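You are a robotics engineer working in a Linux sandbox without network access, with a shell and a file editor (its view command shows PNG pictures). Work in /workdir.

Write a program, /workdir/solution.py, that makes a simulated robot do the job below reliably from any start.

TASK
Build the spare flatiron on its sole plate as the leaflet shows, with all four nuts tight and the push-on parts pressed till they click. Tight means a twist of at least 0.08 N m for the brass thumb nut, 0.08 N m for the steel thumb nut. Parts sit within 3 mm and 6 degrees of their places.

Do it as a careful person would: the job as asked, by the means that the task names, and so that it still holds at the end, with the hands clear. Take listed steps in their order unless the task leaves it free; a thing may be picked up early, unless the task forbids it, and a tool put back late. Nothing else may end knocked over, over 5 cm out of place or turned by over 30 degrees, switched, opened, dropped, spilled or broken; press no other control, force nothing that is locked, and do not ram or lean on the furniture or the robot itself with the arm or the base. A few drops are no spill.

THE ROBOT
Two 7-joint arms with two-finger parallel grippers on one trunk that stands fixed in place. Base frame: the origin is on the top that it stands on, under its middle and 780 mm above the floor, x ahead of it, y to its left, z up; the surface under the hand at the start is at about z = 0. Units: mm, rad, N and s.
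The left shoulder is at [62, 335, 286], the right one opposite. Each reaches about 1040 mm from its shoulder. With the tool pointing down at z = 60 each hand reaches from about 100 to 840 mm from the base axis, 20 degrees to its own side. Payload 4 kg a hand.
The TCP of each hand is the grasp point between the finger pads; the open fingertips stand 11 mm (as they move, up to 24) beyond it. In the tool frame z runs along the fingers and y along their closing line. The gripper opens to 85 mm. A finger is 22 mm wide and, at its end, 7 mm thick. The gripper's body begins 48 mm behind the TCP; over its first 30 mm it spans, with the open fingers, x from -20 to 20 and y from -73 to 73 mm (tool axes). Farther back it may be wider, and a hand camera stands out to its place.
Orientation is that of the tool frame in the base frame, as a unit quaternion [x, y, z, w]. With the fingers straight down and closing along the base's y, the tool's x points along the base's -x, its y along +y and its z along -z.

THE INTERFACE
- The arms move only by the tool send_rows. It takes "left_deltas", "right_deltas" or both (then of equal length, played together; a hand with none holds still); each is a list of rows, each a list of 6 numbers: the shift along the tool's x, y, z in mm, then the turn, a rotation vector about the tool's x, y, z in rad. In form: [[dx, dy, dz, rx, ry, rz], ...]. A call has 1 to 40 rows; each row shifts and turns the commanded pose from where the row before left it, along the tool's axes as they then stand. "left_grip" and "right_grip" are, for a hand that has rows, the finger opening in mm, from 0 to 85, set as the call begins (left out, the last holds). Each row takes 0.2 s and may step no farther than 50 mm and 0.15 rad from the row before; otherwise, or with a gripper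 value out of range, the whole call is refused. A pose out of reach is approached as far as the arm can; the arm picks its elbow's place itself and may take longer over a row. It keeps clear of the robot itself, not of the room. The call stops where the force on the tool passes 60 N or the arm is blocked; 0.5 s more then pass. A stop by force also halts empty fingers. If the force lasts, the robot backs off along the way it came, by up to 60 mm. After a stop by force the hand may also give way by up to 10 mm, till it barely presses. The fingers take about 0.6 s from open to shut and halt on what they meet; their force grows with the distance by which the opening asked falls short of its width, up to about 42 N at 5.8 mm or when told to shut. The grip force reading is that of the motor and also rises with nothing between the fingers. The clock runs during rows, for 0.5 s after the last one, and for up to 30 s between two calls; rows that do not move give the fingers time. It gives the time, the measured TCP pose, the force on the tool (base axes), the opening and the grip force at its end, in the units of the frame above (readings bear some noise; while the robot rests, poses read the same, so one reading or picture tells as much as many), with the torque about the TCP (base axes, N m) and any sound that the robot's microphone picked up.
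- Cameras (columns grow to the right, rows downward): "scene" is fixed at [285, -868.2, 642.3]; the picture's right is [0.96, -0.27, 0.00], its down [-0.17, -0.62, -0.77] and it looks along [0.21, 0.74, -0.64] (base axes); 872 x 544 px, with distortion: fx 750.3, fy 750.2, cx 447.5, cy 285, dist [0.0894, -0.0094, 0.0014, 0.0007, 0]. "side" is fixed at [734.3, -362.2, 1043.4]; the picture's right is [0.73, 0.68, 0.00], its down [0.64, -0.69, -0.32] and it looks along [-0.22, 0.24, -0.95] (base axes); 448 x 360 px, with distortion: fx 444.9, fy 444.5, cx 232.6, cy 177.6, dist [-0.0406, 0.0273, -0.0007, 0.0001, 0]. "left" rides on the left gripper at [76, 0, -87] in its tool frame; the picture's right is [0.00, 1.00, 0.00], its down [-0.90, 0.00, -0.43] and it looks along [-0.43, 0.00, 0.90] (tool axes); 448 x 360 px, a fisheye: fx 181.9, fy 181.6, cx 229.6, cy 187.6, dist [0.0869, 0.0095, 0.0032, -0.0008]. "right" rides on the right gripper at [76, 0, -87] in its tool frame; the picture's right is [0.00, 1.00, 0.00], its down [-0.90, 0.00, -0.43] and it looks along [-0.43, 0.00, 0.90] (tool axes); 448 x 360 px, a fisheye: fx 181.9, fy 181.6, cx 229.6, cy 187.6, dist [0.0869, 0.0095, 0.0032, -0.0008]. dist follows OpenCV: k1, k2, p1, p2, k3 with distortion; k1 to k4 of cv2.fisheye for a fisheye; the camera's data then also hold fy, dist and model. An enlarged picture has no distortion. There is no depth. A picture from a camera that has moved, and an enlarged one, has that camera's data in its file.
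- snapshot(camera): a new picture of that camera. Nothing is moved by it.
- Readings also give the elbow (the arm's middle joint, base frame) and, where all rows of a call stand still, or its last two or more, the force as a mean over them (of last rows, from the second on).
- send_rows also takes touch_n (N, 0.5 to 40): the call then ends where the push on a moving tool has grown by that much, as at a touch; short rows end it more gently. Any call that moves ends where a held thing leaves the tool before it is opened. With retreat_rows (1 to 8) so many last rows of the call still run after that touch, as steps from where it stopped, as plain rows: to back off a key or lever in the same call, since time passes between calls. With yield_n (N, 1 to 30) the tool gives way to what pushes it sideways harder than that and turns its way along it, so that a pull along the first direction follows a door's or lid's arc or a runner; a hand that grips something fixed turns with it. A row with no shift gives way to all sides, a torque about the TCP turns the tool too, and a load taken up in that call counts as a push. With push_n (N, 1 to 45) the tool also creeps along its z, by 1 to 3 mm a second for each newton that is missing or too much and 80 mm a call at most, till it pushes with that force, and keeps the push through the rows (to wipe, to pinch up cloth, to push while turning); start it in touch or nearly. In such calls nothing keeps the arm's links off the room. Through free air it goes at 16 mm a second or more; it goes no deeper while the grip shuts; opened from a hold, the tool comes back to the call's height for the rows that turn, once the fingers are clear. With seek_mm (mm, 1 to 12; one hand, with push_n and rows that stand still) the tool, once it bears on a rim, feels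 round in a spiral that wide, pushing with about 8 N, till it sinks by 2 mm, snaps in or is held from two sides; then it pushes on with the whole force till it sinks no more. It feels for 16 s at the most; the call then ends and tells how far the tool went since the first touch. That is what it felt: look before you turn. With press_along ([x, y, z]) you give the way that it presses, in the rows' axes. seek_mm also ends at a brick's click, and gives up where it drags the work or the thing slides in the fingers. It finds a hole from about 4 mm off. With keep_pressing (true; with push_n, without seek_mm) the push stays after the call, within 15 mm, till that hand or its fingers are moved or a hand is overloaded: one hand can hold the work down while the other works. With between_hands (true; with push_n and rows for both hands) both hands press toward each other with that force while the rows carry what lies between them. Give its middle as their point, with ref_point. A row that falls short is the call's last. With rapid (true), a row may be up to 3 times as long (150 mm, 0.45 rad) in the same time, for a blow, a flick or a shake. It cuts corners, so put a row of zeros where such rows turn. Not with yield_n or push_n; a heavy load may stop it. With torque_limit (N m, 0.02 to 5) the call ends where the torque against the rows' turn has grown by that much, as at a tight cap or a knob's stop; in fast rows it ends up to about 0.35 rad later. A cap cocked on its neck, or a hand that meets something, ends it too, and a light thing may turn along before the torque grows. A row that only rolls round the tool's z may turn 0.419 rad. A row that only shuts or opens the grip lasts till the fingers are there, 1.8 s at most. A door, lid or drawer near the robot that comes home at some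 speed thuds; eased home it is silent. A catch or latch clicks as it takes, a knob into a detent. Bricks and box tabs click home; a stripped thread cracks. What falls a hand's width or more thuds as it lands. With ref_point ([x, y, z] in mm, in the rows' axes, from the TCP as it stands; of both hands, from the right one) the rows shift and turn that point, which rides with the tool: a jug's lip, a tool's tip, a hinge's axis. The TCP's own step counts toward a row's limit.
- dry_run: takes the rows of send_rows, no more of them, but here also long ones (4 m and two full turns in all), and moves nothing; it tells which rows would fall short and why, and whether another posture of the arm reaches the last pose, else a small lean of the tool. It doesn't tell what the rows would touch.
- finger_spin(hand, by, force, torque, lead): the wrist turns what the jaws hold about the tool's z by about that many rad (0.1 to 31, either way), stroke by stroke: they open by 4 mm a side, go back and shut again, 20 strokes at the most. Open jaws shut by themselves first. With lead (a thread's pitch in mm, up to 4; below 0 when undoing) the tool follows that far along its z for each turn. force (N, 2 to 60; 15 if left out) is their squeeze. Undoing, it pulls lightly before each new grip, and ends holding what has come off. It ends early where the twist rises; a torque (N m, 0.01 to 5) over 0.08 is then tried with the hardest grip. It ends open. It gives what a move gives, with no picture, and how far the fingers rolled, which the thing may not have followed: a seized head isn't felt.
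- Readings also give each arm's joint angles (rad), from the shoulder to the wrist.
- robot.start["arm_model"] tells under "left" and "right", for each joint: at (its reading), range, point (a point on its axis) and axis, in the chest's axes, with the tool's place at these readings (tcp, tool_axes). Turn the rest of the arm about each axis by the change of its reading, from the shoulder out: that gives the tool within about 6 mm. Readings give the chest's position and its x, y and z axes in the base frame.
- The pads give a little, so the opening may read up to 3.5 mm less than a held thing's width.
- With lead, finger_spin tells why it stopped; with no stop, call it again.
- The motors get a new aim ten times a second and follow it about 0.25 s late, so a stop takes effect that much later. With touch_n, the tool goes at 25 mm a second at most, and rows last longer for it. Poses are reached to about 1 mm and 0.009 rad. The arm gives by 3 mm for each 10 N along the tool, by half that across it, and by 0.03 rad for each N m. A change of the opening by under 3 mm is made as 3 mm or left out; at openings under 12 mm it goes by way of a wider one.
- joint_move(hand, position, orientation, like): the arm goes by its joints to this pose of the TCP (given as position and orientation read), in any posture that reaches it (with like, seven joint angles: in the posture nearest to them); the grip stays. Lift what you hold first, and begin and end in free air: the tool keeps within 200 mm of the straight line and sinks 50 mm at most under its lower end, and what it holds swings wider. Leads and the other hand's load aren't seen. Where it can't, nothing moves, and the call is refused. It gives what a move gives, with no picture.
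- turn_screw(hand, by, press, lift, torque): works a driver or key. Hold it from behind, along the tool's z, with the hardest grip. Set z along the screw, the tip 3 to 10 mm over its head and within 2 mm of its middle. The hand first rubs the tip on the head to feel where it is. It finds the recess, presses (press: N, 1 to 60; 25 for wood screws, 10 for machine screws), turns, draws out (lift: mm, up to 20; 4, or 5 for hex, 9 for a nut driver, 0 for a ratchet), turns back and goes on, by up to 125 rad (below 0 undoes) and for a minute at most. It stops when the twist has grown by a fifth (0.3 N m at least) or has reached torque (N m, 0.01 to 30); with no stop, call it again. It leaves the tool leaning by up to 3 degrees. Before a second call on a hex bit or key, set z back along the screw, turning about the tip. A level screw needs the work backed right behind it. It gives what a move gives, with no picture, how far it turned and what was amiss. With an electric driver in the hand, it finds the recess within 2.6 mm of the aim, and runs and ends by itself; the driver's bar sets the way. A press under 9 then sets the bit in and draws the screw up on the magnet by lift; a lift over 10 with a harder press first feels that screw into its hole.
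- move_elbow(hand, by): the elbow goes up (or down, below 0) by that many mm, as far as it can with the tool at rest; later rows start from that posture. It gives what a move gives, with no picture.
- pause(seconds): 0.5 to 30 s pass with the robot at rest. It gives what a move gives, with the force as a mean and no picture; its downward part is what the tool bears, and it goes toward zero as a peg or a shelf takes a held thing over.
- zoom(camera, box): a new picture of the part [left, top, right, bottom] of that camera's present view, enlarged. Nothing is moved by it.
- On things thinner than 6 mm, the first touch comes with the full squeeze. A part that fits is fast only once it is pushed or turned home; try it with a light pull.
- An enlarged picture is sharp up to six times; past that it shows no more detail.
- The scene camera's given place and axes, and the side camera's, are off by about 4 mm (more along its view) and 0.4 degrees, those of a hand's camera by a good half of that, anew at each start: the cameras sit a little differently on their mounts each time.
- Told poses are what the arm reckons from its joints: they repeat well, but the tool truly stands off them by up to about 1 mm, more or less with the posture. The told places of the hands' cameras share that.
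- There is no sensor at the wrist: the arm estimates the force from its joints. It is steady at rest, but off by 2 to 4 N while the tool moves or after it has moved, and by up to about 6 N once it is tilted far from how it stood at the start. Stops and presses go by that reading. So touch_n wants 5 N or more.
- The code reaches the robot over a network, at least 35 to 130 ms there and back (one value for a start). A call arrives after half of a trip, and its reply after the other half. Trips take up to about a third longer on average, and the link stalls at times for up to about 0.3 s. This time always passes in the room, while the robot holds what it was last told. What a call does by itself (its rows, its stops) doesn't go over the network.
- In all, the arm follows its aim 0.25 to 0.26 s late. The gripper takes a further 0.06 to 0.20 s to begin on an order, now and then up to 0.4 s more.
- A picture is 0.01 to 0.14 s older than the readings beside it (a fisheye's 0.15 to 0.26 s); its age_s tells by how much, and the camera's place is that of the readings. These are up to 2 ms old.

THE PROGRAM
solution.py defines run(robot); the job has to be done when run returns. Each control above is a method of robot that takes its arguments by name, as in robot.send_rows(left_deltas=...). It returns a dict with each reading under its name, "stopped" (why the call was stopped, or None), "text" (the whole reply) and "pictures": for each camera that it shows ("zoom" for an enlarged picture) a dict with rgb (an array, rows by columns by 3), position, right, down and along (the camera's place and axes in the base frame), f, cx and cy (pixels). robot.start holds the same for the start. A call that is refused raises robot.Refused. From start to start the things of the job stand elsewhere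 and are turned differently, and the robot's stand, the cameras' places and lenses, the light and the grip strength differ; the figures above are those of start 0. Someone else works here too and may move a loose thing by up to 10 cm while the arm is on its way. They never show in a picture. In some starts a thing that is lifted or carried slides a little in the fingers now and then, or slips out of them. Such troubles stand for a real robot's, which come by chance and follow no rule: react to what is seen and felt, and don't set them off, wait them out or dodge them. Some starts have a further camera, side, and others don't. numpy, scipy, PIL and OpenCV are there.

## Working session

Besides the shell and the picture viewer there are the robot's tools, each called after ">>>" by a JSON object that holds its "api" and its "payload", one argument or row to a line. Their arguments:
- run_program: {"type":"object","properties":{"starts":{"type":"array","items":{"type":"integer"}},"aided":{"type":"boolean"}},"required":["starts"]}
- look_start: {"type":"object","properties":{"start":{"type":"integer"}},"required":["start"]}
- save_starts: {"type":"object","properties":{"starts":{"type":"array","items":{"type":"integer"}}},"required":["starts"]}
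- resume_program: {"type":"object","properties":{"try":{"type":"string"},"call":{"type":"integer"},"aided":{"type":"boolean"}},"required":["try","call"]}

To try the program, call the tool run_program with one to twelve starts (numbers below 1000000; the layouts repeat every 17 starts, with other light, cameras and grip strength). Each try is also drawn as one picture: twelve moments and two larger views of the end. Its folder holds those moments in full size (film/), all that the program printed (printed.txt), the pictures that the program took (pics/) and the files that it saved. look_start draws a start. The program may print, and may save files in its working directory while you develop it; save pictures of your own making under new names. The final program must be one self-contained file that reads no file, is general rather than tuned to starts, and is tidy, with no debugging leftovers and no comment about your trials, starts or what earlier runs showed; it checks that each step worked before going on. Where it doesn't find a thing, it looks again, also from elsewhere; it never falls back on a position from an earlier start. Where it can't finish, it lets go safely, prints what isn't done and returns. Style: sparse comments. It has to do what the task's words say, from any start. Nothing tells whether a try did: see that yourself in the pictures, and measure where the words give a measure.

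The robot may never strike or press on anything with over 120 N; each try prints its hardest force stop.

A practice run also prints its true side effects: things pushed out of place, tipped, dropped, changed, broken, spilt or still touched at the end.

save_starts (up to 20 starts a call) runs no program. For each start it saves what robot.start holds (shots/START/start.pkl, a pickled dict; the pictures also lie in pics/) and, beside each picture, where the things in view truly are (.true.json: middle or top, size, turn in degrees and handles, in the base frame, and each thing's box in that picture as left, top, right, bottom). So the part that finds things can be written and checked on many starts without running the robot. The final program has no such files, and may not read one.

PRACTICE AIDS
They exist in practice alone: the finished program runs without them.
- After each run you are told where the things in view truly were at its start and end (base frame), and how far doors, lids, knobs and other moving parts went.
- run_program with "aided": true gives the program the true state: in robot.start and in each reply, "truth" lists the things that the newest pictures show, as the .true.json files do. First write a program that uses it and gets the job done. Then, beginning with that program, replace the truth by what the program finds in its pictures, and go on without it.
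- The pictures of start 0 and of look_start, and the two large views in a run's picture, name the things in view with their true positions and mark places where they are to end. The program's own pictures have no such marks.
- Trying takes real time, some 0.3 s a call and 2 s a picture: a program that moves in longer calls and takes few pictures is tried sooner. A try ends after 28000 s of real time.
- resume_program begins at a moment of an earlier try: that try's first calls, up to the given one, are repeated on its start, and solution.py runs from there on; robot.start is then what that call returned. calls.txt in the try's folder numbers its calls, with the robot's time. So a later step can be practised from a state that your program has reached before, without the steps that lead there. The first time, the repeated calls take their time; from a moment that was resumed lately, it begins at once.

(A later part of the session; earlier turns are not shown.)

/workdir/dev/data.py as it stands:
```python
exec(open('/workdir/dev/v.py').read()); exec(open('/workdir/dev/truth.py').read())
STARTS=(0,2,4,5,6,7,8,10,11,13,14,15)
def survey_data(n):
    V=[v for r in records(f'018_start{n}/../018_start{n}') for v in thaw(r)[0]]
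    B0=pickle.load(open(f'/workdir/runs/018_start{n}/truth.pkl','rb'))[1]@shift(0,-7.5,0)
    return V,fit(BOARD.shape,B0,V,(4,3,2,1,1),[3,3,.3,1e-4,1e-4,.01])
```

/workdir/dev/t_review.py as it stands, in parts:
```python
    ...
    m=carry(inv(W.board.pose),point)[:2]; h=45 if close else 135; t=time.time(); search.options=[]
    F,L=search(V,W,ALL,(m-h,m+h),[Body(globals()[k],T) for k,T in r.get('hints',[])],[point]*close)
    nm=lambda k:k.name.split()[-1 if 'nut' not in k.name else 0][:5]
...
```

```bash
cd /workdir && cat src/g_scout.py
```

```text
class Mover:
    """Takes the hands about, one at a time; held is the grasp in the active one."""

    def __init__(self, rig, world):
        self.rig, self.world, self.active, self.held = rig, world, None, None

    def park(self, arm):
        side = np.sign(arm.shoulder[1])
        T = pose(downward(side * 0.4), arm.shoulder + [300, side * 130, 45])
        if apart(arm.aim, T)[0] > 20:
            self.travel(arm, T)

    def take_over(self, arm):
        if arm is not self.active:
            for other in self.rig.arms:
                if other is not arm:
                    self.park(other)
            self.active = arm

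    def travel(self, arm, goal, grip=None, still=0):
        """Takes the hand to the goal, over whatever lies between."""
        width = max(arm.width, grip or 0)
        balls, skip = gripper_balls(5 * round(width / 5), 5 * round(min(arm.width, grip or 85) / 5)), []
        if self.held:
            body = self.held.body
            load = np.c_[carry(inv(self.held.inner), body.kind.balls[:, :3]), np.ones(len(body.kind.balls))]
            balls, skip = np.vstack([balls, load]), [body]
        if grip is not None and abs(grip - arm.width) > 3:
            raised = np.array([lifted(arm.aim, h) for h in range(0, 150, 10)])
            k = np.argmax(self.world.clearance(raised, balls) > 4)
            if k:
                self.go(arm, raised[k], step=20)
        self.mind_elbow(arm)
        posture = self.world.postures(arm, goal[None])[0][0]
        change = np.abs(posture - arm.reading('joint angles'))
        if abs(posture[1]) < 0.3:
            change[:3] *= 0.4
        ways = [self.glide, self.leap] if self.held or change.max() < 1.0 else [self.leap, self.glide]
        if not any(way(arm, goal, balls, skip, grip=grip, step=24 if self.held else 45, still=still) for way in ways):
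            self.world.shunned.append((arm, goal, 3))
            raise NoWay('the arm found no way')

    def glide(self, arm, goal, balls, skip, **options):
        for path in self.world.route(arm, goal, balls, skip, options['step']):
            if arm.can_follow(path):
                self.go(arm, *path, **options)
                return True
        return False

    def leap(self, arm, goal, balls, skip, still, **options):
        """Goes up, across by the joints, and down again."""
        height = 60 + max(carry(b.pose, b.shape.corners)[:, 2].max() for b in self.world.bodies if b not in skip)
        start, end = (self.world.perch(arm, lifted(T, max(0, height - (carry(T, balls[:, :3])[:, 2] - balls[:, 3]).min())))
                      for T in (arm.aim, goal))
        return (self.glide(arm, start, balls, skip, **options)
                and arm.swing_to(end, self.world.postures(arm, goal[None])[0][0])
                and self.glide(arm, goal, balls, skip, still=still, **options))

    def mind_elbow(self, arm):
        arm.raise_elbow(self.world.postures(arm, arm.aim[None])[2][0, 2])

    def holding(self):
        return self.held is not None and self.active.width > max(self.held.hold.width - 9, self.held.hold.width / 2)

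    def go(self, arm, *poses, **options):
        reply = arm.move(*poses, **options)
        if self.held and not self.holding():
            raise Trouble('the part left the fingers')
        if reply['stopped'] or apart(arm.pose, poses[-1])[0] > 6:
            raise Trouble(reply['stopped'] or 'the hand fell short')

    def vantage(self, arm, hover, offsets, balls, skip=()):
        """Of the poses at these offsets (hand's axes) from the hover, those that the hand can take."""
        poses = np.array([lifted(T, max(0, hover[2, 3] - T[2, 3])) for T in (hover @ shift(*o) for o in offsets)])
        halfway = np.array([moved(T, (hover - T)[:3, 3] / 2) for T in poses])
        free = np.minimum(*(self.world.clearance(p, balls, skip) for p in (poses, halfway)))
        return poses[(self.world.postures(arm, poses)[1] > 0) & (free > 3)]


class Scout(Mover):
    """Keeps track of the board, the iron (the fixed bodies) and the loose parts."""

    def __init__(self, rig):
        super().__init__(rig, World(rig.arms, sight_board(rig)))
        self.sole = Body(SOLE, self.world.board.pose @ SOLE_PLACE)
        self.fixed, self.leads, self.gains = [self.sole, Body(JIG, self.world.board.pose)], [], np.ones(3)
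        self.world.bodies, self.surveys, self.misses = list(self.fixed), 0, []

    def prepare(self):
        """Calibrates each hand's camera, over the board if the fingers do not stand out where the hand is."""
        for arm in self.rig.arms:
            if not arm.calibrate():
                self.take_over(arm)
                self.travel(arm, pose(downward(0), carry(self.world.board.pose, (0, -30, 220))))
                if not arm.calibrate():
                    raise Hopeless(f'the {arm.side} camera does not show the fingers')

    @property
    def loose(self):
        return [body for body in self.world.bodies if body not in self.fixed]

    def screens(self, *but):
        return [(BOARD.shape, self.world.board.pose, -1)] + [(b.shape, b.pose, 0.3) for b in self.world.bodies if b not in but]

    def look(self, arm, point, radius):
        view = arm.look(point, radius)
        if view:
            view.gains = self.gains
        return [view] if view else []

    def plan_stereo(self, point, distance, axis):
        """An arm and two poses that show the point from well apart, and from along the axis; rather ones not yet tried."""
        leans = [turn(turn(Z, a) @ X, tilt) for tilt in (0.15, 0.35, 0.55) for a in HEADINGS[::2]]
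        poses = np.array([pose(L @ downward(a), point) for L in leans for a in HEADINGS[::2]]) @ shift(-20, 0, -distance)
        rays = unit((poses @ MOUNT)[:, :3, 3] - point)
        sight = np.concatenate([point + rays[:, None] * np.arange(30, 150, 10)[:, None], np.full((len(rays), 12, 1), 12)], -1)
        worth = self.world.clearance(None, sight, cap=0) / 5 - 3 * np.arccos(rays[:, 2]) ** 2
        worth += 6 * np.minimum(np.abs(rays @ axis), 0.62) - 99 * (self.world.clearance(poses, gripper_balls(85, 0), cap=20) < 15)
        pairs = 6 * np.minimum(np.arccos(np.clip(rays @ rays.T, -1, 1)), 0.8)
        pairs -= 0.5 * np.arccos(np.clip(poses[:, :3, 0] @ poses[:, :3, 0].T, -1, 1))
        options = []
        for arm in self.rig.arms:
            merit = self.world.postures(arm, poses)[1]
            merit = np.where(merit > 0, merit, -99) + worth - self.world.shunning(arm, poses, 0.4 * distance)
            way = np.array([0.3 * twist + length / 500 for length, twist in (apart(arm.aim, T) for T in poses)])
            total = pairs + merit + (merit - way)[:, None] + 0.6 * (arm is self.active) + 0.6 * (arm is self.rig.arms[0])
            options.append((total.max(), arm, poses[list(np.unravel_index(total.argmax(), total.shape))]))
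        return max(options, key=lambda o: o[0])

    def stereo(self, point, radius, distance, axis=(0, 0, 0)):
        """Two enlarged pictures of the place, or none."""
        for _ in range(4):
            merit, arm, poses = self.plan_stereo(point, distance, axis)
            if merit < -50:
                distance += 40
                continue
            self.take_over(arm)
            try:
                views = []
                for T in poses:
                    self.travel(arm, T, grip=85, still=3)
                    views += self.look(arm, point, radius)
                    self.world.shunned.append((arm, T, 0.7))
                return views
            except NoWay:
                continue
        return []

    def survey(self):
        """Looks over the board and round it; each time with other, and more, views."""
        world, views, more = self.world, [], min(self.surveys, 2)
        self.surveys += 1
        low, high = -BOARD_HALF - [70 + 50 * more, 65], BOARD_HALF + [70 + 50 * more, 20]
        for i, x in enumerate(np.linspace(low[0] + 110, high[0] - 110, 4 + more)):
            for y in np.linspace(high[1] - 110 + 25 * more, low[1] + 115 - 25 * more, 2 + (more > 0))[::(-1) ** i]:
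                views += self.stereo(carry(world.board.pose, (x, y, 0)), 125, 235)
        T = fit(BOARD.shape, world.board.pose, views, (20, 14, 10, 7, 4, 3, 2, 1, 1), [20, 20, 0.3, 1e-4, 1e-4, 0.03])
        self.displace([world.board, world.behind, *self.fixed], T @ inv(world.board.pose))
        self.gains = balance(views, T)
        for view in views:
            view.gains = self.gains
        say('survey', T[:3, 3], np.degrees(heading(T[:3, 0])), support(BOARD.shape, T, views), support(SOLE.shape, self.sole.pose, views), self.gains * 255)  #dev
        world.bodies, self.leads = list(self.fixed), []
        self.review(views, (low, high), self.lacking(self.fixed))

    @staticmethod
    def displace(bodies, change):
        for body in bodies:
            body.pose = change @ body.pose

    @staticmethod
    def lacking(bodies):
        return list(Counter(step.kind for step in LEAFLET.values()) - Counter(body.kind for body in bodies))

    def square(self, point, half):
        middle = carry(inv(self.world.board.pose), point)[:2]
        return middle - half, middle + half

    def forget(self, bodies):
        self.world.bodies, self.leads = ([b for b in known if b not in bodies] for known in (self.world.bodies, self.leads))

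    def review(self, views, region, kinds, hints=(), focus=(), bar=LIKELY):
        """Adds the parts of these kinds that the views show."""
        found, leads = search(views, self.world, kinds, region, hints, focus, bar)
        self.world.bodies += found
        self.leads += [] if focus else leads
        for body in found:
            body.sure = body.kind.large
        report('close' if focus else 'review', found, leads, views, self.screens(*found), hints)  #dev
        return found

    def look_round(self, point, kind, hints=()):
        """Renews what is known to lie within a hand's length of the point, seeking this kind of part and all lost ones."""
        views = self.stereo(point, 140, 230)
        if len(views) < 2:
            return
        hints = list(hints)
        for body in self.loose + self.leads:
            if np.linalg.norm(body.middle - point) < 125 and len(showing(views, body.middle, 5)) == 2:
                screens = self.screens(body)
                if body.kind is kind or body in self.loose and GONE > judged(
                        body.kind, refined(body, views, screens, self.world.floors, 3), views, screens).score:
                    hints.append(body)
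        self.forget(hints)
        self.review(views, self.square(point, 135), list(dict.fromkeys([kind] + self.lacking(self.world.bodies))), hints)
        for body in hints:
            body.sure = False
            self.leads += [body] * all(overlap(body, other) < 0.1 for other in self.loose + self.leads if other.kind is body.kind)

    def examine(self, body, bar):
        """Makes sure from close by what lies where the body was seen, and which way round; tells whether it is such a part."""
        point, lying = body.middle, body.kind.socket and abs(body.pose[2, 2]) < 0.7
        views = self.stereo(point, 50, 97, body.pose[:3, 2] * bool(lying))
        rivals = [b for b in self.loose + self.leads if not b.sure and np.linalg.norm(b.middle - point) < 12]
        self.forget(rivals)
        if len(views) < 2:
            return False
        kinds = self.lacking(b for b in self.world.bodies if b.sure or b in self.fixed)
        found = self.review(views, self.square(point, 45), kinds, rivals, [point], bar)
        for part in [part for part in found if np.linalg.norm(part.middle - point) < 20]:
            wrong = upside_down(part, views) if part.kind.socket else part.kind is SPACER and part.tilt > np.pi / 2
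            part.sure = wrong is not None
            if wrong:
                part.pose = flipped(part.kind, part.pose)
        return any(part.kind is body.kind for part in found)

    def missed(self, body):
        return sum(np.linalg.norm(body.middle - point) < 12 for point in self.misses)

    def find(self, kind, near):
        """A loose part of this kind, as seen from close by; rather the one that is near the given point."""
        for k, renew in enumerate([None, self.survey, partial(self.look_round, self.sole.middle, kind), self.survey, self.survey]):
            if renew:
                renew()
            for _ in range(8):
                options = [b for b in self.loose + self.leads if b.kind is kind and (b.sure or self.missed(b) < k + 2)]
                if not options:
                    break
                body = max(options, key=lambda b: (b.sure, b in self.loose, b.score - 0.1 * self.missed(b)
                                                   + 0.1 * (np.linalg.norm(b.middle - near) < 90)))
                if body.sure:
                    return body
                known = body in self.loose
                if kind.large or not self.examine(body, LIKELY - 0.02 * k):
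                    self.forget([body])
                    self.misses.append(body.middle)
                    if known or kind.large:
                        self.look_round(body.middle, kind, [body])
        raise Hopeless(f'no {kind.name} is to be seen')


def sight_board(rig):
    """The board's rough pose, from all cameras; the hands draw aside if it does not show."""
    pictures = rig.robot.start['pictures']
    for _ in range(3):
        T = find_board([View(picture, told_camera(picture)) for picture in pictures.values()])
        if T is not None:
            return T
        for arm in rig.arms:
            arm.move(moved(arm.aim, (0, 60 * np.sign(arm.shoulder[1]), 40)), still=3)
        pictures = {name: rig.call('snapshot', camera=name)['pictures'][name] for name in pictures}
    raise Hopeless('the board is not to be seen')
```

```bash
cd /workdir && cat src/h_job.py src/z_run.py
```

```text
class Builder(Scout):
    def __init__(self, rig):
        super().__init__(rig)
        self.built, self.clicks, self.adrift, self.threaded, self.tried = {}, 0, 0, False, []

    def seat_of(self, step):
        return (self.built[step.host] if step.host else self.sole).pose @ step.seat

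    @property
    def clicked(self):
        return self.rig.clicks > self.clicks

    def observe(self, arm, kind, T):
        if kind.large:
            spots = [((x, 0, kind.size[2] * (0.5 if kind is HANDLE else 1)), 46 if kind is HANDLE else 40) for x in (48, -52)]
        else:
            spots = [(kind.middle, kind.radius + 9)]
        return [view for point, radius in spots for view in self.look(arm, carry(T, point), radius)]

    def views_from(self, arm, body, hover, opening):
        """Pictures of the body from beside the hover pose and from it."""
        balls = gripper_balls(5 * round(opening / 5), 25)
        aside = self.vantage(arm, hover, [(-55, 0, -10), (0, 50, -10), (0, -50, -10), (0, 0, -60)], balls)
        self.take_over(arm)
        views = []
        for k, T in enumerate([*aside[:1], hover]):
            if k:
                self.go(arm, T, still=3)
            else:
                self.travel(arm, T, grip=opening, still=3)
            views += self.observe(arm, body.kind, body.pose)
        return views

    # Planning

    def plan_seat(self, step, body):
        kind = body.kind
        straight = kind.turns or kind.fit == 'screw' or body.tilt < 0.7

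        def wanted(hold, way):
            fits = angle(way, -Z) < 0.01 if straight else 0.6 < angle(way, -Z) < 1.6
            return Z if fits and hold is kind.holds[0] else None

        def goals(grasp):
            spins = [0, np.pi][:kind.turns] or HEADINGS
            return np.array([self.seat_of(step) @ pose(turn(Z, a)) @ grasp.spin for a in spins]), 0

        grasps = [g for g in self.world.grasps(body, wanted, 9) if g.tips[:, 2].min() > GAP - 0.05]
        return self.world.choose(grasps, goals, self.active, step.rise + 12)

    def spots(self, body):
        """Free places on the board, well within reach."""
        world = self.world
        hx, hy = BOARD_HALF - 45 - 0.4 * body.kind.radius
        places = carry(world.board.pose, [(x, y, 0) for x in np.arange(-hx, hx, 20) for y in np.arange(-hy, hy, 20)])
        free = np.min([b.shape.distance(carry(inv(b.pose), places + [0, 0, 4])) for b in world.bodies + self.leads if b is not body], 0)
        away = np.linalg.norm(places - self.sole.pose[:3, 3], axis=1)
        chosen = []
        for k in np.argsort(away / 12 - np.minimum(free - body.kind.radius, 45)):
            if len(chosen) < 4 and all(np.linalg.norm(places[k] - c) > 70 for c in chosen):
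                chosen.append(places[k])
        return chosen

    def spare_goals(self, body, R):
        """For a grasp, the free places at which it can put the part down turned to R, and their bonus."""
        kind, world = body.kind, self.world
        places = np.array([resting(kind, turn(Z, a) @ R, p) for p in self.spots(body) for a in HEADINGS[::2]])
        free = world.clearance(places, kind.balls, bodies=[b for b in world.bodies if b is not body], cap=20)
        bonus = np.where(free > 12, -0.2 * (np.arange(len(places)) // 12), -99)
        if abs(R[2, 2]) < 0.5:
            ways = unit(-places[:, :3, 2] - Z)
            lines = unit(np.cross(ways, Z))
            hands = np.array([pose(np.c_[np.cross(y, z), y, z], T[:3, 3]) for y, z, T in zip(lines, ways, places)])
            bonus += 5 * np.max([world.postures(arm, hands @ pose(turn(Z, a)))[1]
                                 for arm in self.rig.arms for a in (0, np.pi)], 0) - 5

        def goals(grasp):
            here = places @ grasp.spin @ pose(swing(leaning(kind, R, grasp.inner[:3, 2]), R[2]))
            lowest = carry(here[0], kind.shape.corners)[:, 2].min()
            drop = max(0, lowest + GAP - carry(here[0], grasp.tips)[:, 2].min())
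            return np.array([lifted(T, world.floors[1] - lowest + drop) for T in here]), bonus - 0.3 * drop - 99 * (drop > 4)

        return goals

    def plan_move(self, body, R):
        """A grasp and a free place to put the part down, turned to R."""
        def wanted(hold, way):
            up = leaning(body.kind, R, way)
            if body.kind.turns == 0:
                fits = abs(angle(way, -Z) - angle(up, Z)) < 1.0 and (hold.line is None or abs(R[2, 2]) < 0.5)
            else:
                fits = abs(hold.line @ R[2]) < 0.1 and angle(way, -up) < 1.0
            return up if fits else None

        grasps = self.world.grasps(body, wanted, 0.5 * (R[2, 2] > 0.9))
        return self.world.choose(grasps, self.spare_goals(body, R), self.active, 30)

    def plan(self, step, body):
        """The next grasp, and whether it takes the part to its seat; if not, nearer to upright or to a handier place."""
        grasp = self.plan_seat(step, body)
        if grasp:
            return grasp, True
        now, poor = at_rest(body.kind, body.pose[:3, :3])[2, 2], None
        for R in sorted(rests(body.kind), key=lambda R: -R[2, 2]):
            grasp = self.plan_move(body, R) if R[2, 2] > now - 0.1 else None
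            if grasp and grasp.merit > 2.3:
                return grasp, False
            poor = poor or grasp
        if poor is None:
            raise Trouble('there is no way to grasp it')
        return poor, False

    # Picking and putting down

    def hover(self, grasp):
        depth = (carry(inv(grasp.inner), grasp.body.shape.corners)[:, 2]).min()
        return backed(grasp.pose, np.clip(tip(grasp.hold.width) - depth + 14, 30, 65))

    def measure(self, grasp, first):
        """Brings the hand over the part and fits its pose anew; at first, the handle's both ways round."""
        body, screens = grasp.body, self.screens(grasp.body)
        views = self.views_from(grasp.arm, body, self.hover(grasp), grasp.opening)
        guesses = [Body(body.kind, body.pose @ pose(turn(Z, a))) for a in [0, np.pi][:1 + (first and body.kind is HANDLE)]]
        fits = [judged(body.kind, refined(guess, views, screens, self.world.floors, 6), views, screens) for guess in guesses]
        found = max(fits, key=lambda b: b.evidence)
        say('measure', body.kind.name, found.middle - body.middle, np.degrees(rotvec(found.pose[:3, :3] @ body.pose[:3, :3].T)), [round(b.score, 2) for b in fits], np.degrees(found.tilt))  #dev
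        show('pick ' + body.kind.name, views, [(body, found.pose)], screens)  #dev
        if found.score < POSSIBLE:
            raise Trouble('the part is not where it was')
        body.pose = found.pose

    def pick(self, grasp):
        arm, body, hold = grasp.arm, grasp.body, grasp.hold
        self.go(arm, self.hover(grasp), backed(grasp.pose, 25), grip=grasp.opening)
        for force in (8, 12):
            arm.move(grasp.pose, step=5, touch_n=force)
            if apart(arm.pose, grasp.pose)[0] < 2:
                arm.grip(0)
                break
        say('grip', arm.width, arm.reading('finger_force'), arm.reading('contact_force'), (inv(grasp.pose) @ arm.pose)[:3, 3])  #dev
        if not -5.5 < arm.width - hold.width < 3.5:
            arm.grip(grasp.opening)
            arm.move(self.hover(grasp), step=15)
            raise Trouble('the fingers did not close on the part')
        held = inv(arm.pose) @ body.pose
        line = held[:3, :3] @ hold.line if hold.line is not None else unit(Y - held[:3, 2] * held[1, 2])
        R = swing(line * np.sign(line[1]), Y) @ held[:3, :3]
        grasp.inner = inv(pose(R, carry(held, hold.middle) * [1, 0, 1] - R @ hold.middle))
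        self.held = grasp

    def check_hold(self):
        """Fits the part's pose in the hand; tells whether it still sits as it was taken."""
        grasp = self.held
        arm, body, was, pivot = grasp.arm, grasp.body, inv(grasp.inner), grasp.hold.middle
        views = self.observe(arm, body.kind, arm.pose @ was)
        for view in views:
            view.camera, view.screens = arm.mount, [(view.screens[0][0], np.eye(4), 0.6)]
        fits = [fit(body.shape, was, views, reaches + (2, 1.5, 1, 0.7, 0.5, 0.5), spread, pivot=pivot)
                for reaches, spread in (((), [0.6, 0.3, 0.4, 0.006, 0.02, 0.006]), ((7, 5, 4, 3), [2, 0.3, 2, 0.006, 0.15, 0.006]))]
        scores = [support(body.shape, T, views) for T in fits]
        slid = scores[1] > scores[0] + 0.12
        T = fits[int(slid)]
        for F, s in zip(fits, scores): say('  held', carry(F, pivot) - carry(was, pivot), np.degrees(rotvec(F[:3, :3] @ was[:3, :3].T)), s, arm.width)  #dev
        show('held ' + body.kind.name, views, [(body, T)])  #dev
        if max(scores) > 0.3:
            grasp.inner = inv(T)
        distance, twist = apart(T @ shift(*pivot), was @ shift(*pivot))
        return max(scores) > 0.3 and distance < 2 and twist < 0.09

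    def let_go(self):
        grasp, self.held = self.held, None
        grasp.body.pose = grasp.arm.pose @ inv(grasp.inner)
        grasp.arm.move(grip=grasp.opening, still=2)
        self.go(grasp.arm, self.hover(grasp), step=15)

    def put_down(self):
        grasp = self.held
        arm, body = grasp.arm, grasp.body
        self.travel(arm, lifted(grasp.goal, 20) @ grasp.inner, still=3)
        self.check_hold()
        target = lifted(grasp.goal, -4) @ grasp.inner
        self.go(arm, lifted(target, 18), step=10)
        for force in (6, 9):
            arm.move(target, step=3, touch_n=force)
            if arm.pose[2, 3] < target[2, 3] + 7:
                break
        say('put down', (arm.pose @ inv(grasp.inner) - grasp.goal)[:3, 3], arm.reading('contact_force'))  #dev
        self.let_go()
        place = np.r_[body.middle[:2], self.world.floor(body.middle)]
        body.pose, body.sure = resting(body.kind, at_rest(body.kind, body.pose[:3, :3]), place), False

    def set_aside(self):
        """Puts the held part down at a free place, upright if that can be done."""
        grasp, options = self.held, [(-20, self.held.body.pose)]
        for R in rests(grasp.body.kind):
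            merit, goal = self.world.best_goal(grasp.arm, grasp, self.spare_goals(grasp.body, R), 30)
            options.append((merit + 5 * R[2, 2], goal))
        grasp.goal = max(options, key=lambda o: o[0])[1]
        self.put_down()

    def recover(self, body):
        """Gets the hand empty and clear, and looks afresh round where the part was last."""
        arm = self.active or self.rig.arms[0]
        arm.move(grip=None if self.held else arm.width + 8, still=5)
        if self.held and not self.holding():
            body.pose, self.held = arm.pose @ inv(self.held.inner), None
            body.pose[2, 3] -= body.middle[2] - self.world.floors[1] - 15
        arm.move(lifted(arm.aim, 15 if self.held else 40), step=10, touch_n=20)
        if self.held:
            self.set_aside()
        if body:
            self.forget([body])
            self.look_round(body.middle, body.kind, [body])

    # Seating

    def sight_pins(self, pins, hover, screens):
        """Two poses near the hover from which the pins show past the fingers and the held part."""
        grasp = self.held
        arm, body, width = grasp.arm, grasp.body, grasp.hold.width
        out = 28 + 0.65 * (body.kind.size[1] if body.kind.large else width)
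        offsets = [(x, y, z) for x in (0, -out) for y in (0, out, -out) for z in (0, -20, -45)]
        places = self.vantage(arm, hover, offsets, gripper_balls(grasp.opening, width), [body])
        if not len(places):
            raise Trouble('there is no room to look at its pins')
        marks = (pins[:, None] + np.vstack([ring(circle(6, 6), z) for z in (5, 0, -3)])).reshape(-1, 3)
        seen = []
        for T in places:
            lens = View(arm.lens, T @ arm.mount, [(finger_screen(round(width)), T, 1.5), (body.shape, T @ inv(grasp.inner), 1.5)])
            seen.append(np.mean(lens.shows(marks, screens) & (unit(marks - lens.eye) @ lens.camera[:3, 2] > 0.55)))
        rays = (places @ arm.mount)[:, :3, 3] - pins.mean(0)
        merit = 4 * np.array(seen) - np.linalg.norm(rays, axis=1) / 150 - np.linalg.norm((places - hover)[:, :3, 3], axis=1) / 150
        pairs = merit + merit[:, None] + 4 * np.minimum(np.arccos(np.clip(unit(rays) @ unit(rays).T, -1, 1)), 0.55)
        pair = list(np.unravel_index(pairs.argmax(), pairs.shape))
        say('sight', [(inv(hover) @ T)[:3, 3].round() for T in places[pair]], np.array(seen)[pair], np.degrees(angle(*rays[pair])), len(places))  #dev
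        return sorted(places[pair], key=lambda T: apart(T, arm.aim)[0])

    def aim_at_pins(self, step, spin):
        """Looks at the pins from two sides and fits the pose of the part that bears them."""
        grasp = self.held
        arm, body = grasp.arm, grasp.body
        host = self.built[step.host] if step.host else self.sole
        hover = lifted(self.seat_of(step) @ spin, step.rise + 12) @ grasp.inner
        pins, screens, views = carry(host.pose, step.pins - [0, 0, 4]), self.screens(host, body), []
        spots = [(pin, 16) for pin in pins]
        if 0 < np.linalg.norm(pins[0] - pins[-1]) < 40:
            spots = [(pins.mean(0), 26)]
        for k, T in enumerate(self.sight_pins(pins, hover, screens)):
            if k:
                self.go(arm, T, step=24, still=3)
            else:
                self.travel(arm, T, still=3)
            for view in [view for spot in spots for view in self.look(arm, *spot)]:
                view.screens.append((body.shape, view.tool @ inv(grasp.inner), 1.0))
                views.append(view)
        pivot, spread = step.pins.mean(0), [1.5, 1.5, 0.7, 1e-4, 1e-4, 0.01 if len(step.pins) > 1 else 1e-4]
        fits = [fit(host.shape, host.pose, views, wide + (2.5, 2, 1.5, 1, 0.7, 0.5, 0.4), spread, screens=screens, pivot=pivot)
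                for wide in ((), (8, 6, 4, 3))]
        score, T = max(((support(host.shape, T, views, screens) - 0.1 * k, T) for k, T in enumerate(fits)), key=lambda f: f[0])
        say('pins', carry(T, pivot) - carry(host.pose, pivot), np.degrees(rotvec(T[:3, :3] @ host.pose[:3, :3].T)), score, len(views))  #dev
        show('pins ' + body.kind.name, views, [(host, T)], screens)  #dev
        if score < 0.3:
            self.adrift += 1
            raise Trouble('its pins are not where they were')
        self.displace(self.fixed, T @ inv(host.pose))

    def seat(self, step):
        """Lowers the held part over its pins and lets go once it is on them."""
        grasp = self.held
        arm, kind = grasp.arm, step.kind
        spin = pose((inv(self.seat_of(step)) @ grasp.goal)[:3, :3])
        for last in (False, True):
            self.aim_at_pins(step, spin)
            home = self.seat_of(step) @ spin
            self.go(arm, lifted(home, step.rise + 8) @ grasp.inner, step=24, still=3)
            if not self.check_hold():
                raise Trouble('the part slid in the fingers')
            self.go(arm, lifted(home, step.rise + 3) @ grasp.inner, step=4)
            deep = 2.0 if kind.fit == 'loose' else step.rise - 2.5
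            for force in (6, 10):
                arm.move(lifted(home, -4) @ grasp.inner, step=4, touch_n=force)
                height = (arm.pose @ inv(grasp.inner) - home)[2, 3]
                say('touch', (arm.pose @ inv(grasp.inner) - home)[:3, 3], arm.reading('contact_force'))  #dev
                if height < deep:
                    break
            if kind.fit == 'push' and height < step.rise + 1 and not self.clicked:
                arm.press((8, 16, 24))
                height = (arm.pose @ inv(grasp.inner) - home)[2, 3]
            if not self.holding():
                raise Trouble('the part left the fingers')
            if self.clicked or height < deep or last and height < step.rise - (0.5 if kind.fit == 'push' else 3):
                return self.let_go()
            self.go(arm, lifted(home, step.rise + 12) @ grasp.inner, step=6)
        raise Trouble('it does not go over its pins')

    def is_on(self, step, body, highest):
        """Whether the part is on its pins, the right way round, and at most so far above its seat."""
        T = inv(self.seat_of(step)) @ body.pose
        yaw = wrap(body.kind.turns * heading(T[:3, 0])) / max(body.kind.turns, 1)
        return np.hypot(*T[:2, 3]) < 4.5 and -3 < T[2, 3] < highest and max(angle(T[:3, 2], Z), abs(yaw)) < 0.1

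    def over(self, body, width, lift):
        """The handiest arm and downward pose with the fingertips so far over the part's top, or as near as is free."""
        top = carry(body.pose, (0, 0, 64 if body.kind is HANDLE else body.kind.size[2])) + (tip(width) + lift) * Z
        raises = np.repeat([0, 15, 30, 45, 60] if lift else [0], len(HEADINGS))
        poses = np.array([pose(downward(a), top + h * Z) for a, h in zip(np.resize(HEADINGS, len(raises)), raises)])
        free = self.world.clearance(poses, gripper_balls(width, width), [] if lift else [body], 8) / 2 - raises / 20
        options = []
        for arm in self.rig.arms:
            merit = 2 * self.world.postures(arm, poses)[1] + free - [0.4 * apart(arm.aim, T)[1] for T in poses]
            options.append((merit.max() + (arm is self.active), arm, poses[merit.argmax()]))
        return max(options, key=lambda o: o[0])[1:]

    def inspect(self, step, body, arm, hover, opening):
        """Fits the pose of a part that should be on its pins; gives its height over its seat."""
        views, screens = self.views_from(arm, body, hover, opening), self.screens(body)
        seat = self.seat_of(step)
        if body.kind.turns != 1:
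            spin = heading((inv(seat) @ body.pose)[:3, 0])
            seat = seat @ pose(turn(Z, np.pi * round(spin / np.pi) if body.kind.turns else spin))
        lean = 1e-3 if body.kind.fit == 'screw' else 0.02
        fits = [fit(body.shape, T, views, (3, 2.5, 2, 1.5, 1, 0.7, 0.5, 0.5), [1.5, 1.5, 3, lean, lean, 0.02], screens=screens)
                for T in (seat, lifted(seat, 2.5), lifted(seat, 5), pose(seat[:3, :3], body.pose[:3, 3]))]
        score, body.pose = max(((support(body.shape, T, views, screens), T) for T in fits), key=lambda f: f[0])
        say('inspect', (body.pose - seat)[:3, 3], np.degrees(rotvec(body.pose[:3, :3] @ seat[:3, :3].T)), score)  #dev
        show('inspect ' + body.kind.name, views, [(body, body.pose)], screens)  #dev
        seen = score > 0.3 and self.is_on(step, body, step.rise)
        if not seen and not self.clicked:
            raise Trouble('it is not on its pins')
        body.pose = pose(seat[:3, :3], (body.pose if seen else seat)[:3, 3])
        return (body.pose - seat)[2, 3]

    def press_home(self, body):
        """Presses on the part's top with the shut fingertips."""
        arm, T = self.over(body, 0, 0)
        self.take_over(arm)
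        self.travel(arm, lifted(T, 45), grip=0, still=3)
        self.go(arm, lifted(T, 8), step=10, still=2)
        arm.move(lifted(T, -8), step=3, touch_n=6)
        say('top', (arm.pose - T)[:3, 3])  #dev
        if not self.clicked:
            arm.press((12, 22, 32, 40, 47, 53))
        self.go(arm, lifted(T, 25), step=10)

    def fasten(self, step, body):
        """Checks that a part that is not a nut sits down, pressing it till it clicks where it has to."""
        for presses in range(3):
            height = self.inspect(step, body, *self.over(body, 50, 20), 50)
            if step.kind.fit == 'loose' or self.clicked or presses == 2:
                break
            self.press_home(body)
        if height > 2.5 and not self.clicked:
            raise Trouble('it stands too high')

    # Tightening

    def plan_strokes(self, body, hub, balls):
        """The arm, the first heading and the length of the longest strokes that meet nothing."""
        yaws = np.arange(63) * 2 * np.pi / 63
        poses = np.array([pose(downward(-a), hub) for a in yaws])
        free = np.min([self.world.clearance(p, balls, [body]) for p in (poses, poses + shift(0, 0, 12) - np.eye(4))], 0) > 2
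        options = []
        for arm in self.rig.arms:
            q, room = (v[:, 0] for v in arm.solve(poses, [0.0])[:2])
            good = np.tile(free & (room > 0.45), 2)
            for k in range(len(yaws)):
                n = min(np.argmin(np.r_[good[k:], False]) - 1, 28)
                merit = n + 12 * (arm is self.rig.arms[0]) - abs(q[(k + n // 2) % len(yaws), 6])
                if n > 5:
                    options.append((merit, arm, -yaws[k], n * yaws[1]))
        if not options:
            raise Trouble('there is no room to turn the nut')
        return max(options, key=lambda o: o[0])[1:]

    def tighten(self, step, body):
        """Runs the nut down to its seat and on till the fingers slip round it, at last under the hardest grip."""
        width, seat = step.kind.holds[0].width, self.seat_of(step)
        opening, level = width + 8, seat[2, 3] + 2 + tip(width)
        arm, yaw, stroke = self.plan_strokes(body, np.r_[body.pose[:2, 3], level], gripper_balls(opening, width))
        say('strokes', arm.side, np.degrees(yaw), stroke)  #dev
        hover = pose(downward(yaw), np.r_[body.pose[:2, 3], level + step.kind.size[2] + 14])
        height = self.inspect(step, body, arm, hover, opening)
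        for _ in range(5):
            start, last = pose(downward(yaw), np.r_[body.pose[:2, 3], level]), self.threaded and height < 1.8
            self.go(arm, start, step=6)
            due = 2 * np.pi * (max(height, 0 if self.threaded else 5) / THREAD + (1.2 if last else 0.4))
            while due > 0:
                turned = arm.roll(start, min(stroke, max(due, 1)), 0.3, width - 3)
                arm.roll(start @ pose(turn(Z, turned)), -turned, 0.3, opening)
                self.mind_elbow(arm)
                due -= max(turned, 0.3)
                nut_truth(self, arm, body, last)  #dev
            if last:
                arm.roll(start, min(stroke, 0.9), 0.06, 0)
                arm.move(grip=opening, still=4)
                nut_truth(self, arm, body, last)  #dev
            self.go(arm, lifted(arm.aim, hover[2, 3] - level), step=15)
            height = self.inspect(step, body, arm, hover, opening)
            self.threaded = self.threaded or height < 3.5
            say('nut', height, last)  #dev
            if last and height < 1.8:
                return
        raise Trouble('it does not come tight')

    # The job

    def advance(self, step, body):
        """Takes the part one move nearer to its seat; tells whether it is on its pins."""
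        if self.is_on(step, body, 2.5 if step.kind.fit == 'loose' else step.rise - 1):
            return True
        for again in (False, True):
            grasp, direct = self.plan(step, body)
            self.tried = [(grasp.arm, grasp.pose, 3)]
            distance, twist = apart(grasp.arm.aim, self.hover(grasp))
            if not again or distance > 25 or twist > 0.4:
                self.measure(grasp, not again)
        say('plan', direct, grasp.arm.side, 'w', grasp.hold.width, 'tool', grasp.pose[:3, 2], 'tips', grasp.tips[:, 2].min(), 'merit', grasp.merit, 'lean', np.degrees(angle(grasp.goal[:3, 2], Z)), 'goal', (grasp.goal @ grasp.inner)[:3, [0, 2]].T.ravel())  #dev
        self.pick(grasp)
        if direct:
            self.seat(step)
        else:
            self.put_down()
        return direct

    def build(self, name):
        step, body, trouble, near = LEAFLET[name], None, None, self.sole.middle
        self.clicks, self.adrift, self.threaded, self.misses, self.world.shunned = self.rig.clicks, 0, False, [], []
        for _ in range(14):
            fast = self.clicked or self.threaded
            try:
                if trouble:
                    self.recover(None if fast else body)
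                    trouble = None
                if self.adrift > 1:
                    self.adrift = 0
                    self.survey()
                if not fast:
                    near, body = body.middle if body else near, None
                    body = self.find(step.kind, near)
                if fast or self.advance(step, body):
                    (self.tighten if step.kind.fit == 'screw' else self.fasten)(step, body)
                    self.built[name] = body
                    self.fixed.append(body)
                    return
            except (Trouble, self.rig.robot.Refused) as error:
                trouble, self.world.shunned, self.tried = str(error), self.world.shunned + self.tried, []
                self.misses += [body.middle] if body else []
                say('TROUBLE', name, trouble[:150])  #dev
        raise Hopeless(trouble or 'it cannot be brought upright')

    def withdraw(self):
        """Puts down whatever is held and takes both hands clear."""
        if self.holding():
            try:
                self.set_aside()
            except Trouble:
                self.active.move(lifted(self.active.aim, -200), step=5, touch_n=8)
                self.active.grip(self.active.width + 15)
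        self.held = None
        for arm in sorted(self.rig.arms, key=lambda arm: arm is not self.active):
            try:
                self.park(arm)
            except Trouble:
                arm.move(lifted(arm.aim, 100), step=10, touch_n=20)


def run(robot):
    rig, builder, reason = Rig(robot), None, None
    try:
        builder = Builder(rig)
        builder.prepare()
        for name in LEAFLET:
            checkpoint(name, builder)  #dev
            builder.build(name)
    except Exception as error:
        reason = error
        say(traceback.format_exc())  #dev
    if builder:
        checkpoint('end', builder)  #dev
        builder.withdraw()
    left = [name for name in LEAFLET if not builder or name not in builder.built]
    print(f'Not done: {", ".join(left)} ({reason}).' if left else 'The iron is built.')
```

```bash
cd /workdir && export OMP_NUM_THREADS=1 OPENBLAS_NUM_THREADS=1 && sed -i 's/\[point\]\*close/[point]*bool(close)/' dev/t_review.py && (timeout 560 python3 dev/t_review.py 020_start2 > /tmp/r2.txt 2>&1 & timeout 560 python3 dev/t_review.py 020_start5 > /tmp/r5.txt 2>&1; wait); cat /tmp/r2.txt; echo; cat /tmp/r5.txt
```

```text
9 13s old brass t0 block t175 => brass 72/132 t0 d3 | L space 66/117 t170 d3
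16 15s old brass t90 block t136 => brass 76/136 t90 d3 | L steel 51/102 t2 d2
18 19s old brass t90 => brass 75/132 t90 d3 | L bulb 50/98 t84 d1
19 22s old brass t90 => brass 75/135 t90 d3 | L steel 50/101 t3 d1
22 9s old brass t90 => brass 73/132 t90 d2 | L 
25 9s old brass t90 => brass 75/135 t90 d3 | L 
28 9s old brass t90 => brass 75/135 t90 d3 | L 
31 9s old brass t90 => brass 73/132 t90 d3 | L 
34 10s old brass t90 => brass 74/134 t90 d3 | L 
37 9s old brass t90 => brass 74/133 t90 d3 | L 
40 9s old brass t90 => brass 73/133 t90 d2 | L 
43 9s old brass t90 => brass 72/131 t90 d3 | L 
46 10s old brass t90 => brass 70/128 t90 d3 | L 
49 9s old brass t90 => brass 74/133 t90 d3 | L 
52 9s old brass t90 => brass 72/131 t90 d3 | L 
55 9s old brass t90 => brass 74/134 t90 d3 | L 
58 8s old space t180 => space 82/142 t0 d3 | L bulb 65/113 t1 d5
63 17s old therm t0 => therm 77/143 t0 d3 | L sleev 61/116 t91 d3
69 12s old therm t0 => therm 77/143 t0 d2 | L bulb 66/120 t18 d9
74 9s old spind t90 => spind 75/132 t90 d3 | L brass 58/104 t96 d10
81 17s old block t0 => block 73/134 t0 d3 | L sleev 47/100 t101 d2
87 9s old block t0 => block 79/144 t0 d2 | L 
92 18s old bulb t14 brass t115 => fuse 64/117 t0 d1 | L bulb 64/110 t2 d2
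93 21s old brass t115 steel t119 =>  | L 
95 20s old fuse t0 steel t106 brass t72 steel t75 => fuse 78/138 t0 d3 | L bulb 55/103 t2 d3
109 22s old steel t90 =>  | L 
110 8s old steel t0 => steel 71/126 t0 d2 | L brass 53/104 t2 d2
118 17s old bulb t6 => steel 66/118 t90 d1 | L bulb 61/108 t6 d1
119 19s old brass t69 =>  | L block 48/103 t88 d43
120 16s old =>  | L 
121 23s old => bulb 76/135 t12 d68 | L 
122 23s old steel t90 =>  | L 
124 15s old steel t90 => steel 64/119 t90 d4 | L space 48/98 t89 d7
125 15s old steel t90 => steel 65/124 t90 d2 | L bulb 55/101 t35 d7
128 11s old steel t0 brass t90 => brass 77/135 t90 d22, steel 72/128 t0 d3 | L brass 48/100 t7 d4
136 8s old knob t180 => knob 82/145 t180 d2 | L steel 49/97 t90 d9
155 8s old bulb t17 => bulb 64/117 t90 d4 | L space 54/101 t83 d3
161 8s old bulb t13 => bulb 65/119 t90 d3 | L space 53/102 t93 d3
167 11s old bulb t91 => brass 78/136 t90 d21, bulb 70/122 t90 d2 | L space 53/100 t90 d3
170 12s old brass t90 bulb t91 => brass 75/132 t90 d22, bulb 64/116 t90 d4 | L space 56/105 t96 d3
172 12s old brass t90 bulb t0 => brass 76/134 t90 d22, bulb 65/118 t90 d3 | L space 60/109 t90 d3
176 11s old brass t90 bulb t91 => brass 74/131 t90 d21, bulb 63/114 t90 d4 | L space 56/105 t90 d4

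9 13s old brass t0 steel t97 => brass 83/144 t0 d2 | L space 65/117 t11 d3
12 8s old brass t0 => brass 77/135 t0 d3 | L steel 55/111 t9 d4
20 8s old brass t0 => brass 83/144 t0 d2 | L steel 57/113 t6 d3
28 11s old space t180 block t136 => space 82/143 t180 d3 | L brass 56/113 t177 d3
33 25s old therm t0 => therm 82/149 t0 d4 | L spind 63/116 t8 d13
38 22s old spind t79 block t118 => spind 75/133 t79 d7 | L brass 62/117 t87 d5
43 14s old block t15 => block 72/137 t15 d7 | L 
46 10s old =>  | L 
47 13s old block t97 =>  | L 
50 9s old block t162 =>  | L 
51 18s old =>  | L cap 49/98 t79 d56
52 9s old block t90 =>  | L 
53 9s old block t83 =>  | L 
56 7s old steel t75 block t166 =>  | L 
57 7s old block t171 =>  | L steel 49/100 t83 d7
60 9s old block t142 =>  | L block 48/99 t164 d15
63 9s old block t137 =>  | L 
66 7s old =>  | L 
67 9s old block t83 =>  | L 
70 8s old steel t103 block t167 =>  | L 
73 9s old block t84 steel t106 =>  | L 
76 8s old block t82 =>  | L 
78 9s old block t138 =>  | L 
79 7s old block t138 =>  | L 
80 8s old =>  | L 
81 8s old =>  | L 
82 8s old block t144 =>  | L 
84 11s old block t0 => block 77/142 t0 d3 | L 
89 8s old fuse t0 => fuse 76/136 t0 d2 | L bulb 58/111 t18 d4
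106 14s old steel t0 => steel 74/132 t0 d3 | L brass 50/102 t2 d3
114 9s old steel t0 => steel 78/137 t0 d3 | L brass 55/110 t5 d3
122 15s old knob t180 => knob 77/139 t176 d3 | L 
138 8s old bulb t91 => bulb 66/120 t90 d2 | L space 54/104 t95 d2
146 10s old bulb t18 => bulb 68/121 t90 d5 | L space 57/106 t92 d5
150 10s old bulb t91 => bulb 66/120 t90 d4 | L space 54/103 t90 d4
158 11s old bulb t14 => bulb 66/120 t90 d5 | L space 56/105 t88 d4
161 10s old bulb t17 => bulb 66/118 t90 d4 | L space 56/105 t87 d4
168 22s old =>  | L 
169 23s old =>  | L 
170 9s old bulb t16 => bulb 68/121 t90 d3 | L space 55/103 t91 d3
174 20s old =>  | L cap 48/92 t75 d61
175 10s old bulb t91 => bulb 67/121 t90 d2 | L space 52/100 t91 d2
183 10s old bulb t91 => bulb 67/120 t90 d5 | L space 56/106 t88 d5
188 9s old bulb t91 => bulb 67/119 t90 d4 | L space 54/103 t93 d4
196 8s old bulb t91 => bulb 72/127 t90 d2 | L space 57/107 t86 d2
204 11s old bulb t17 => bulb 67/120 t90 d5 | L space 56/106 t88 d4
208 17s old bulb t8 => bulb 60/112 t90 d4 | L space 53/101 t89 d3
209 17s old bulb t10 => bulb 60/111 t90 d4 | L space 52/100 t92 d5
```

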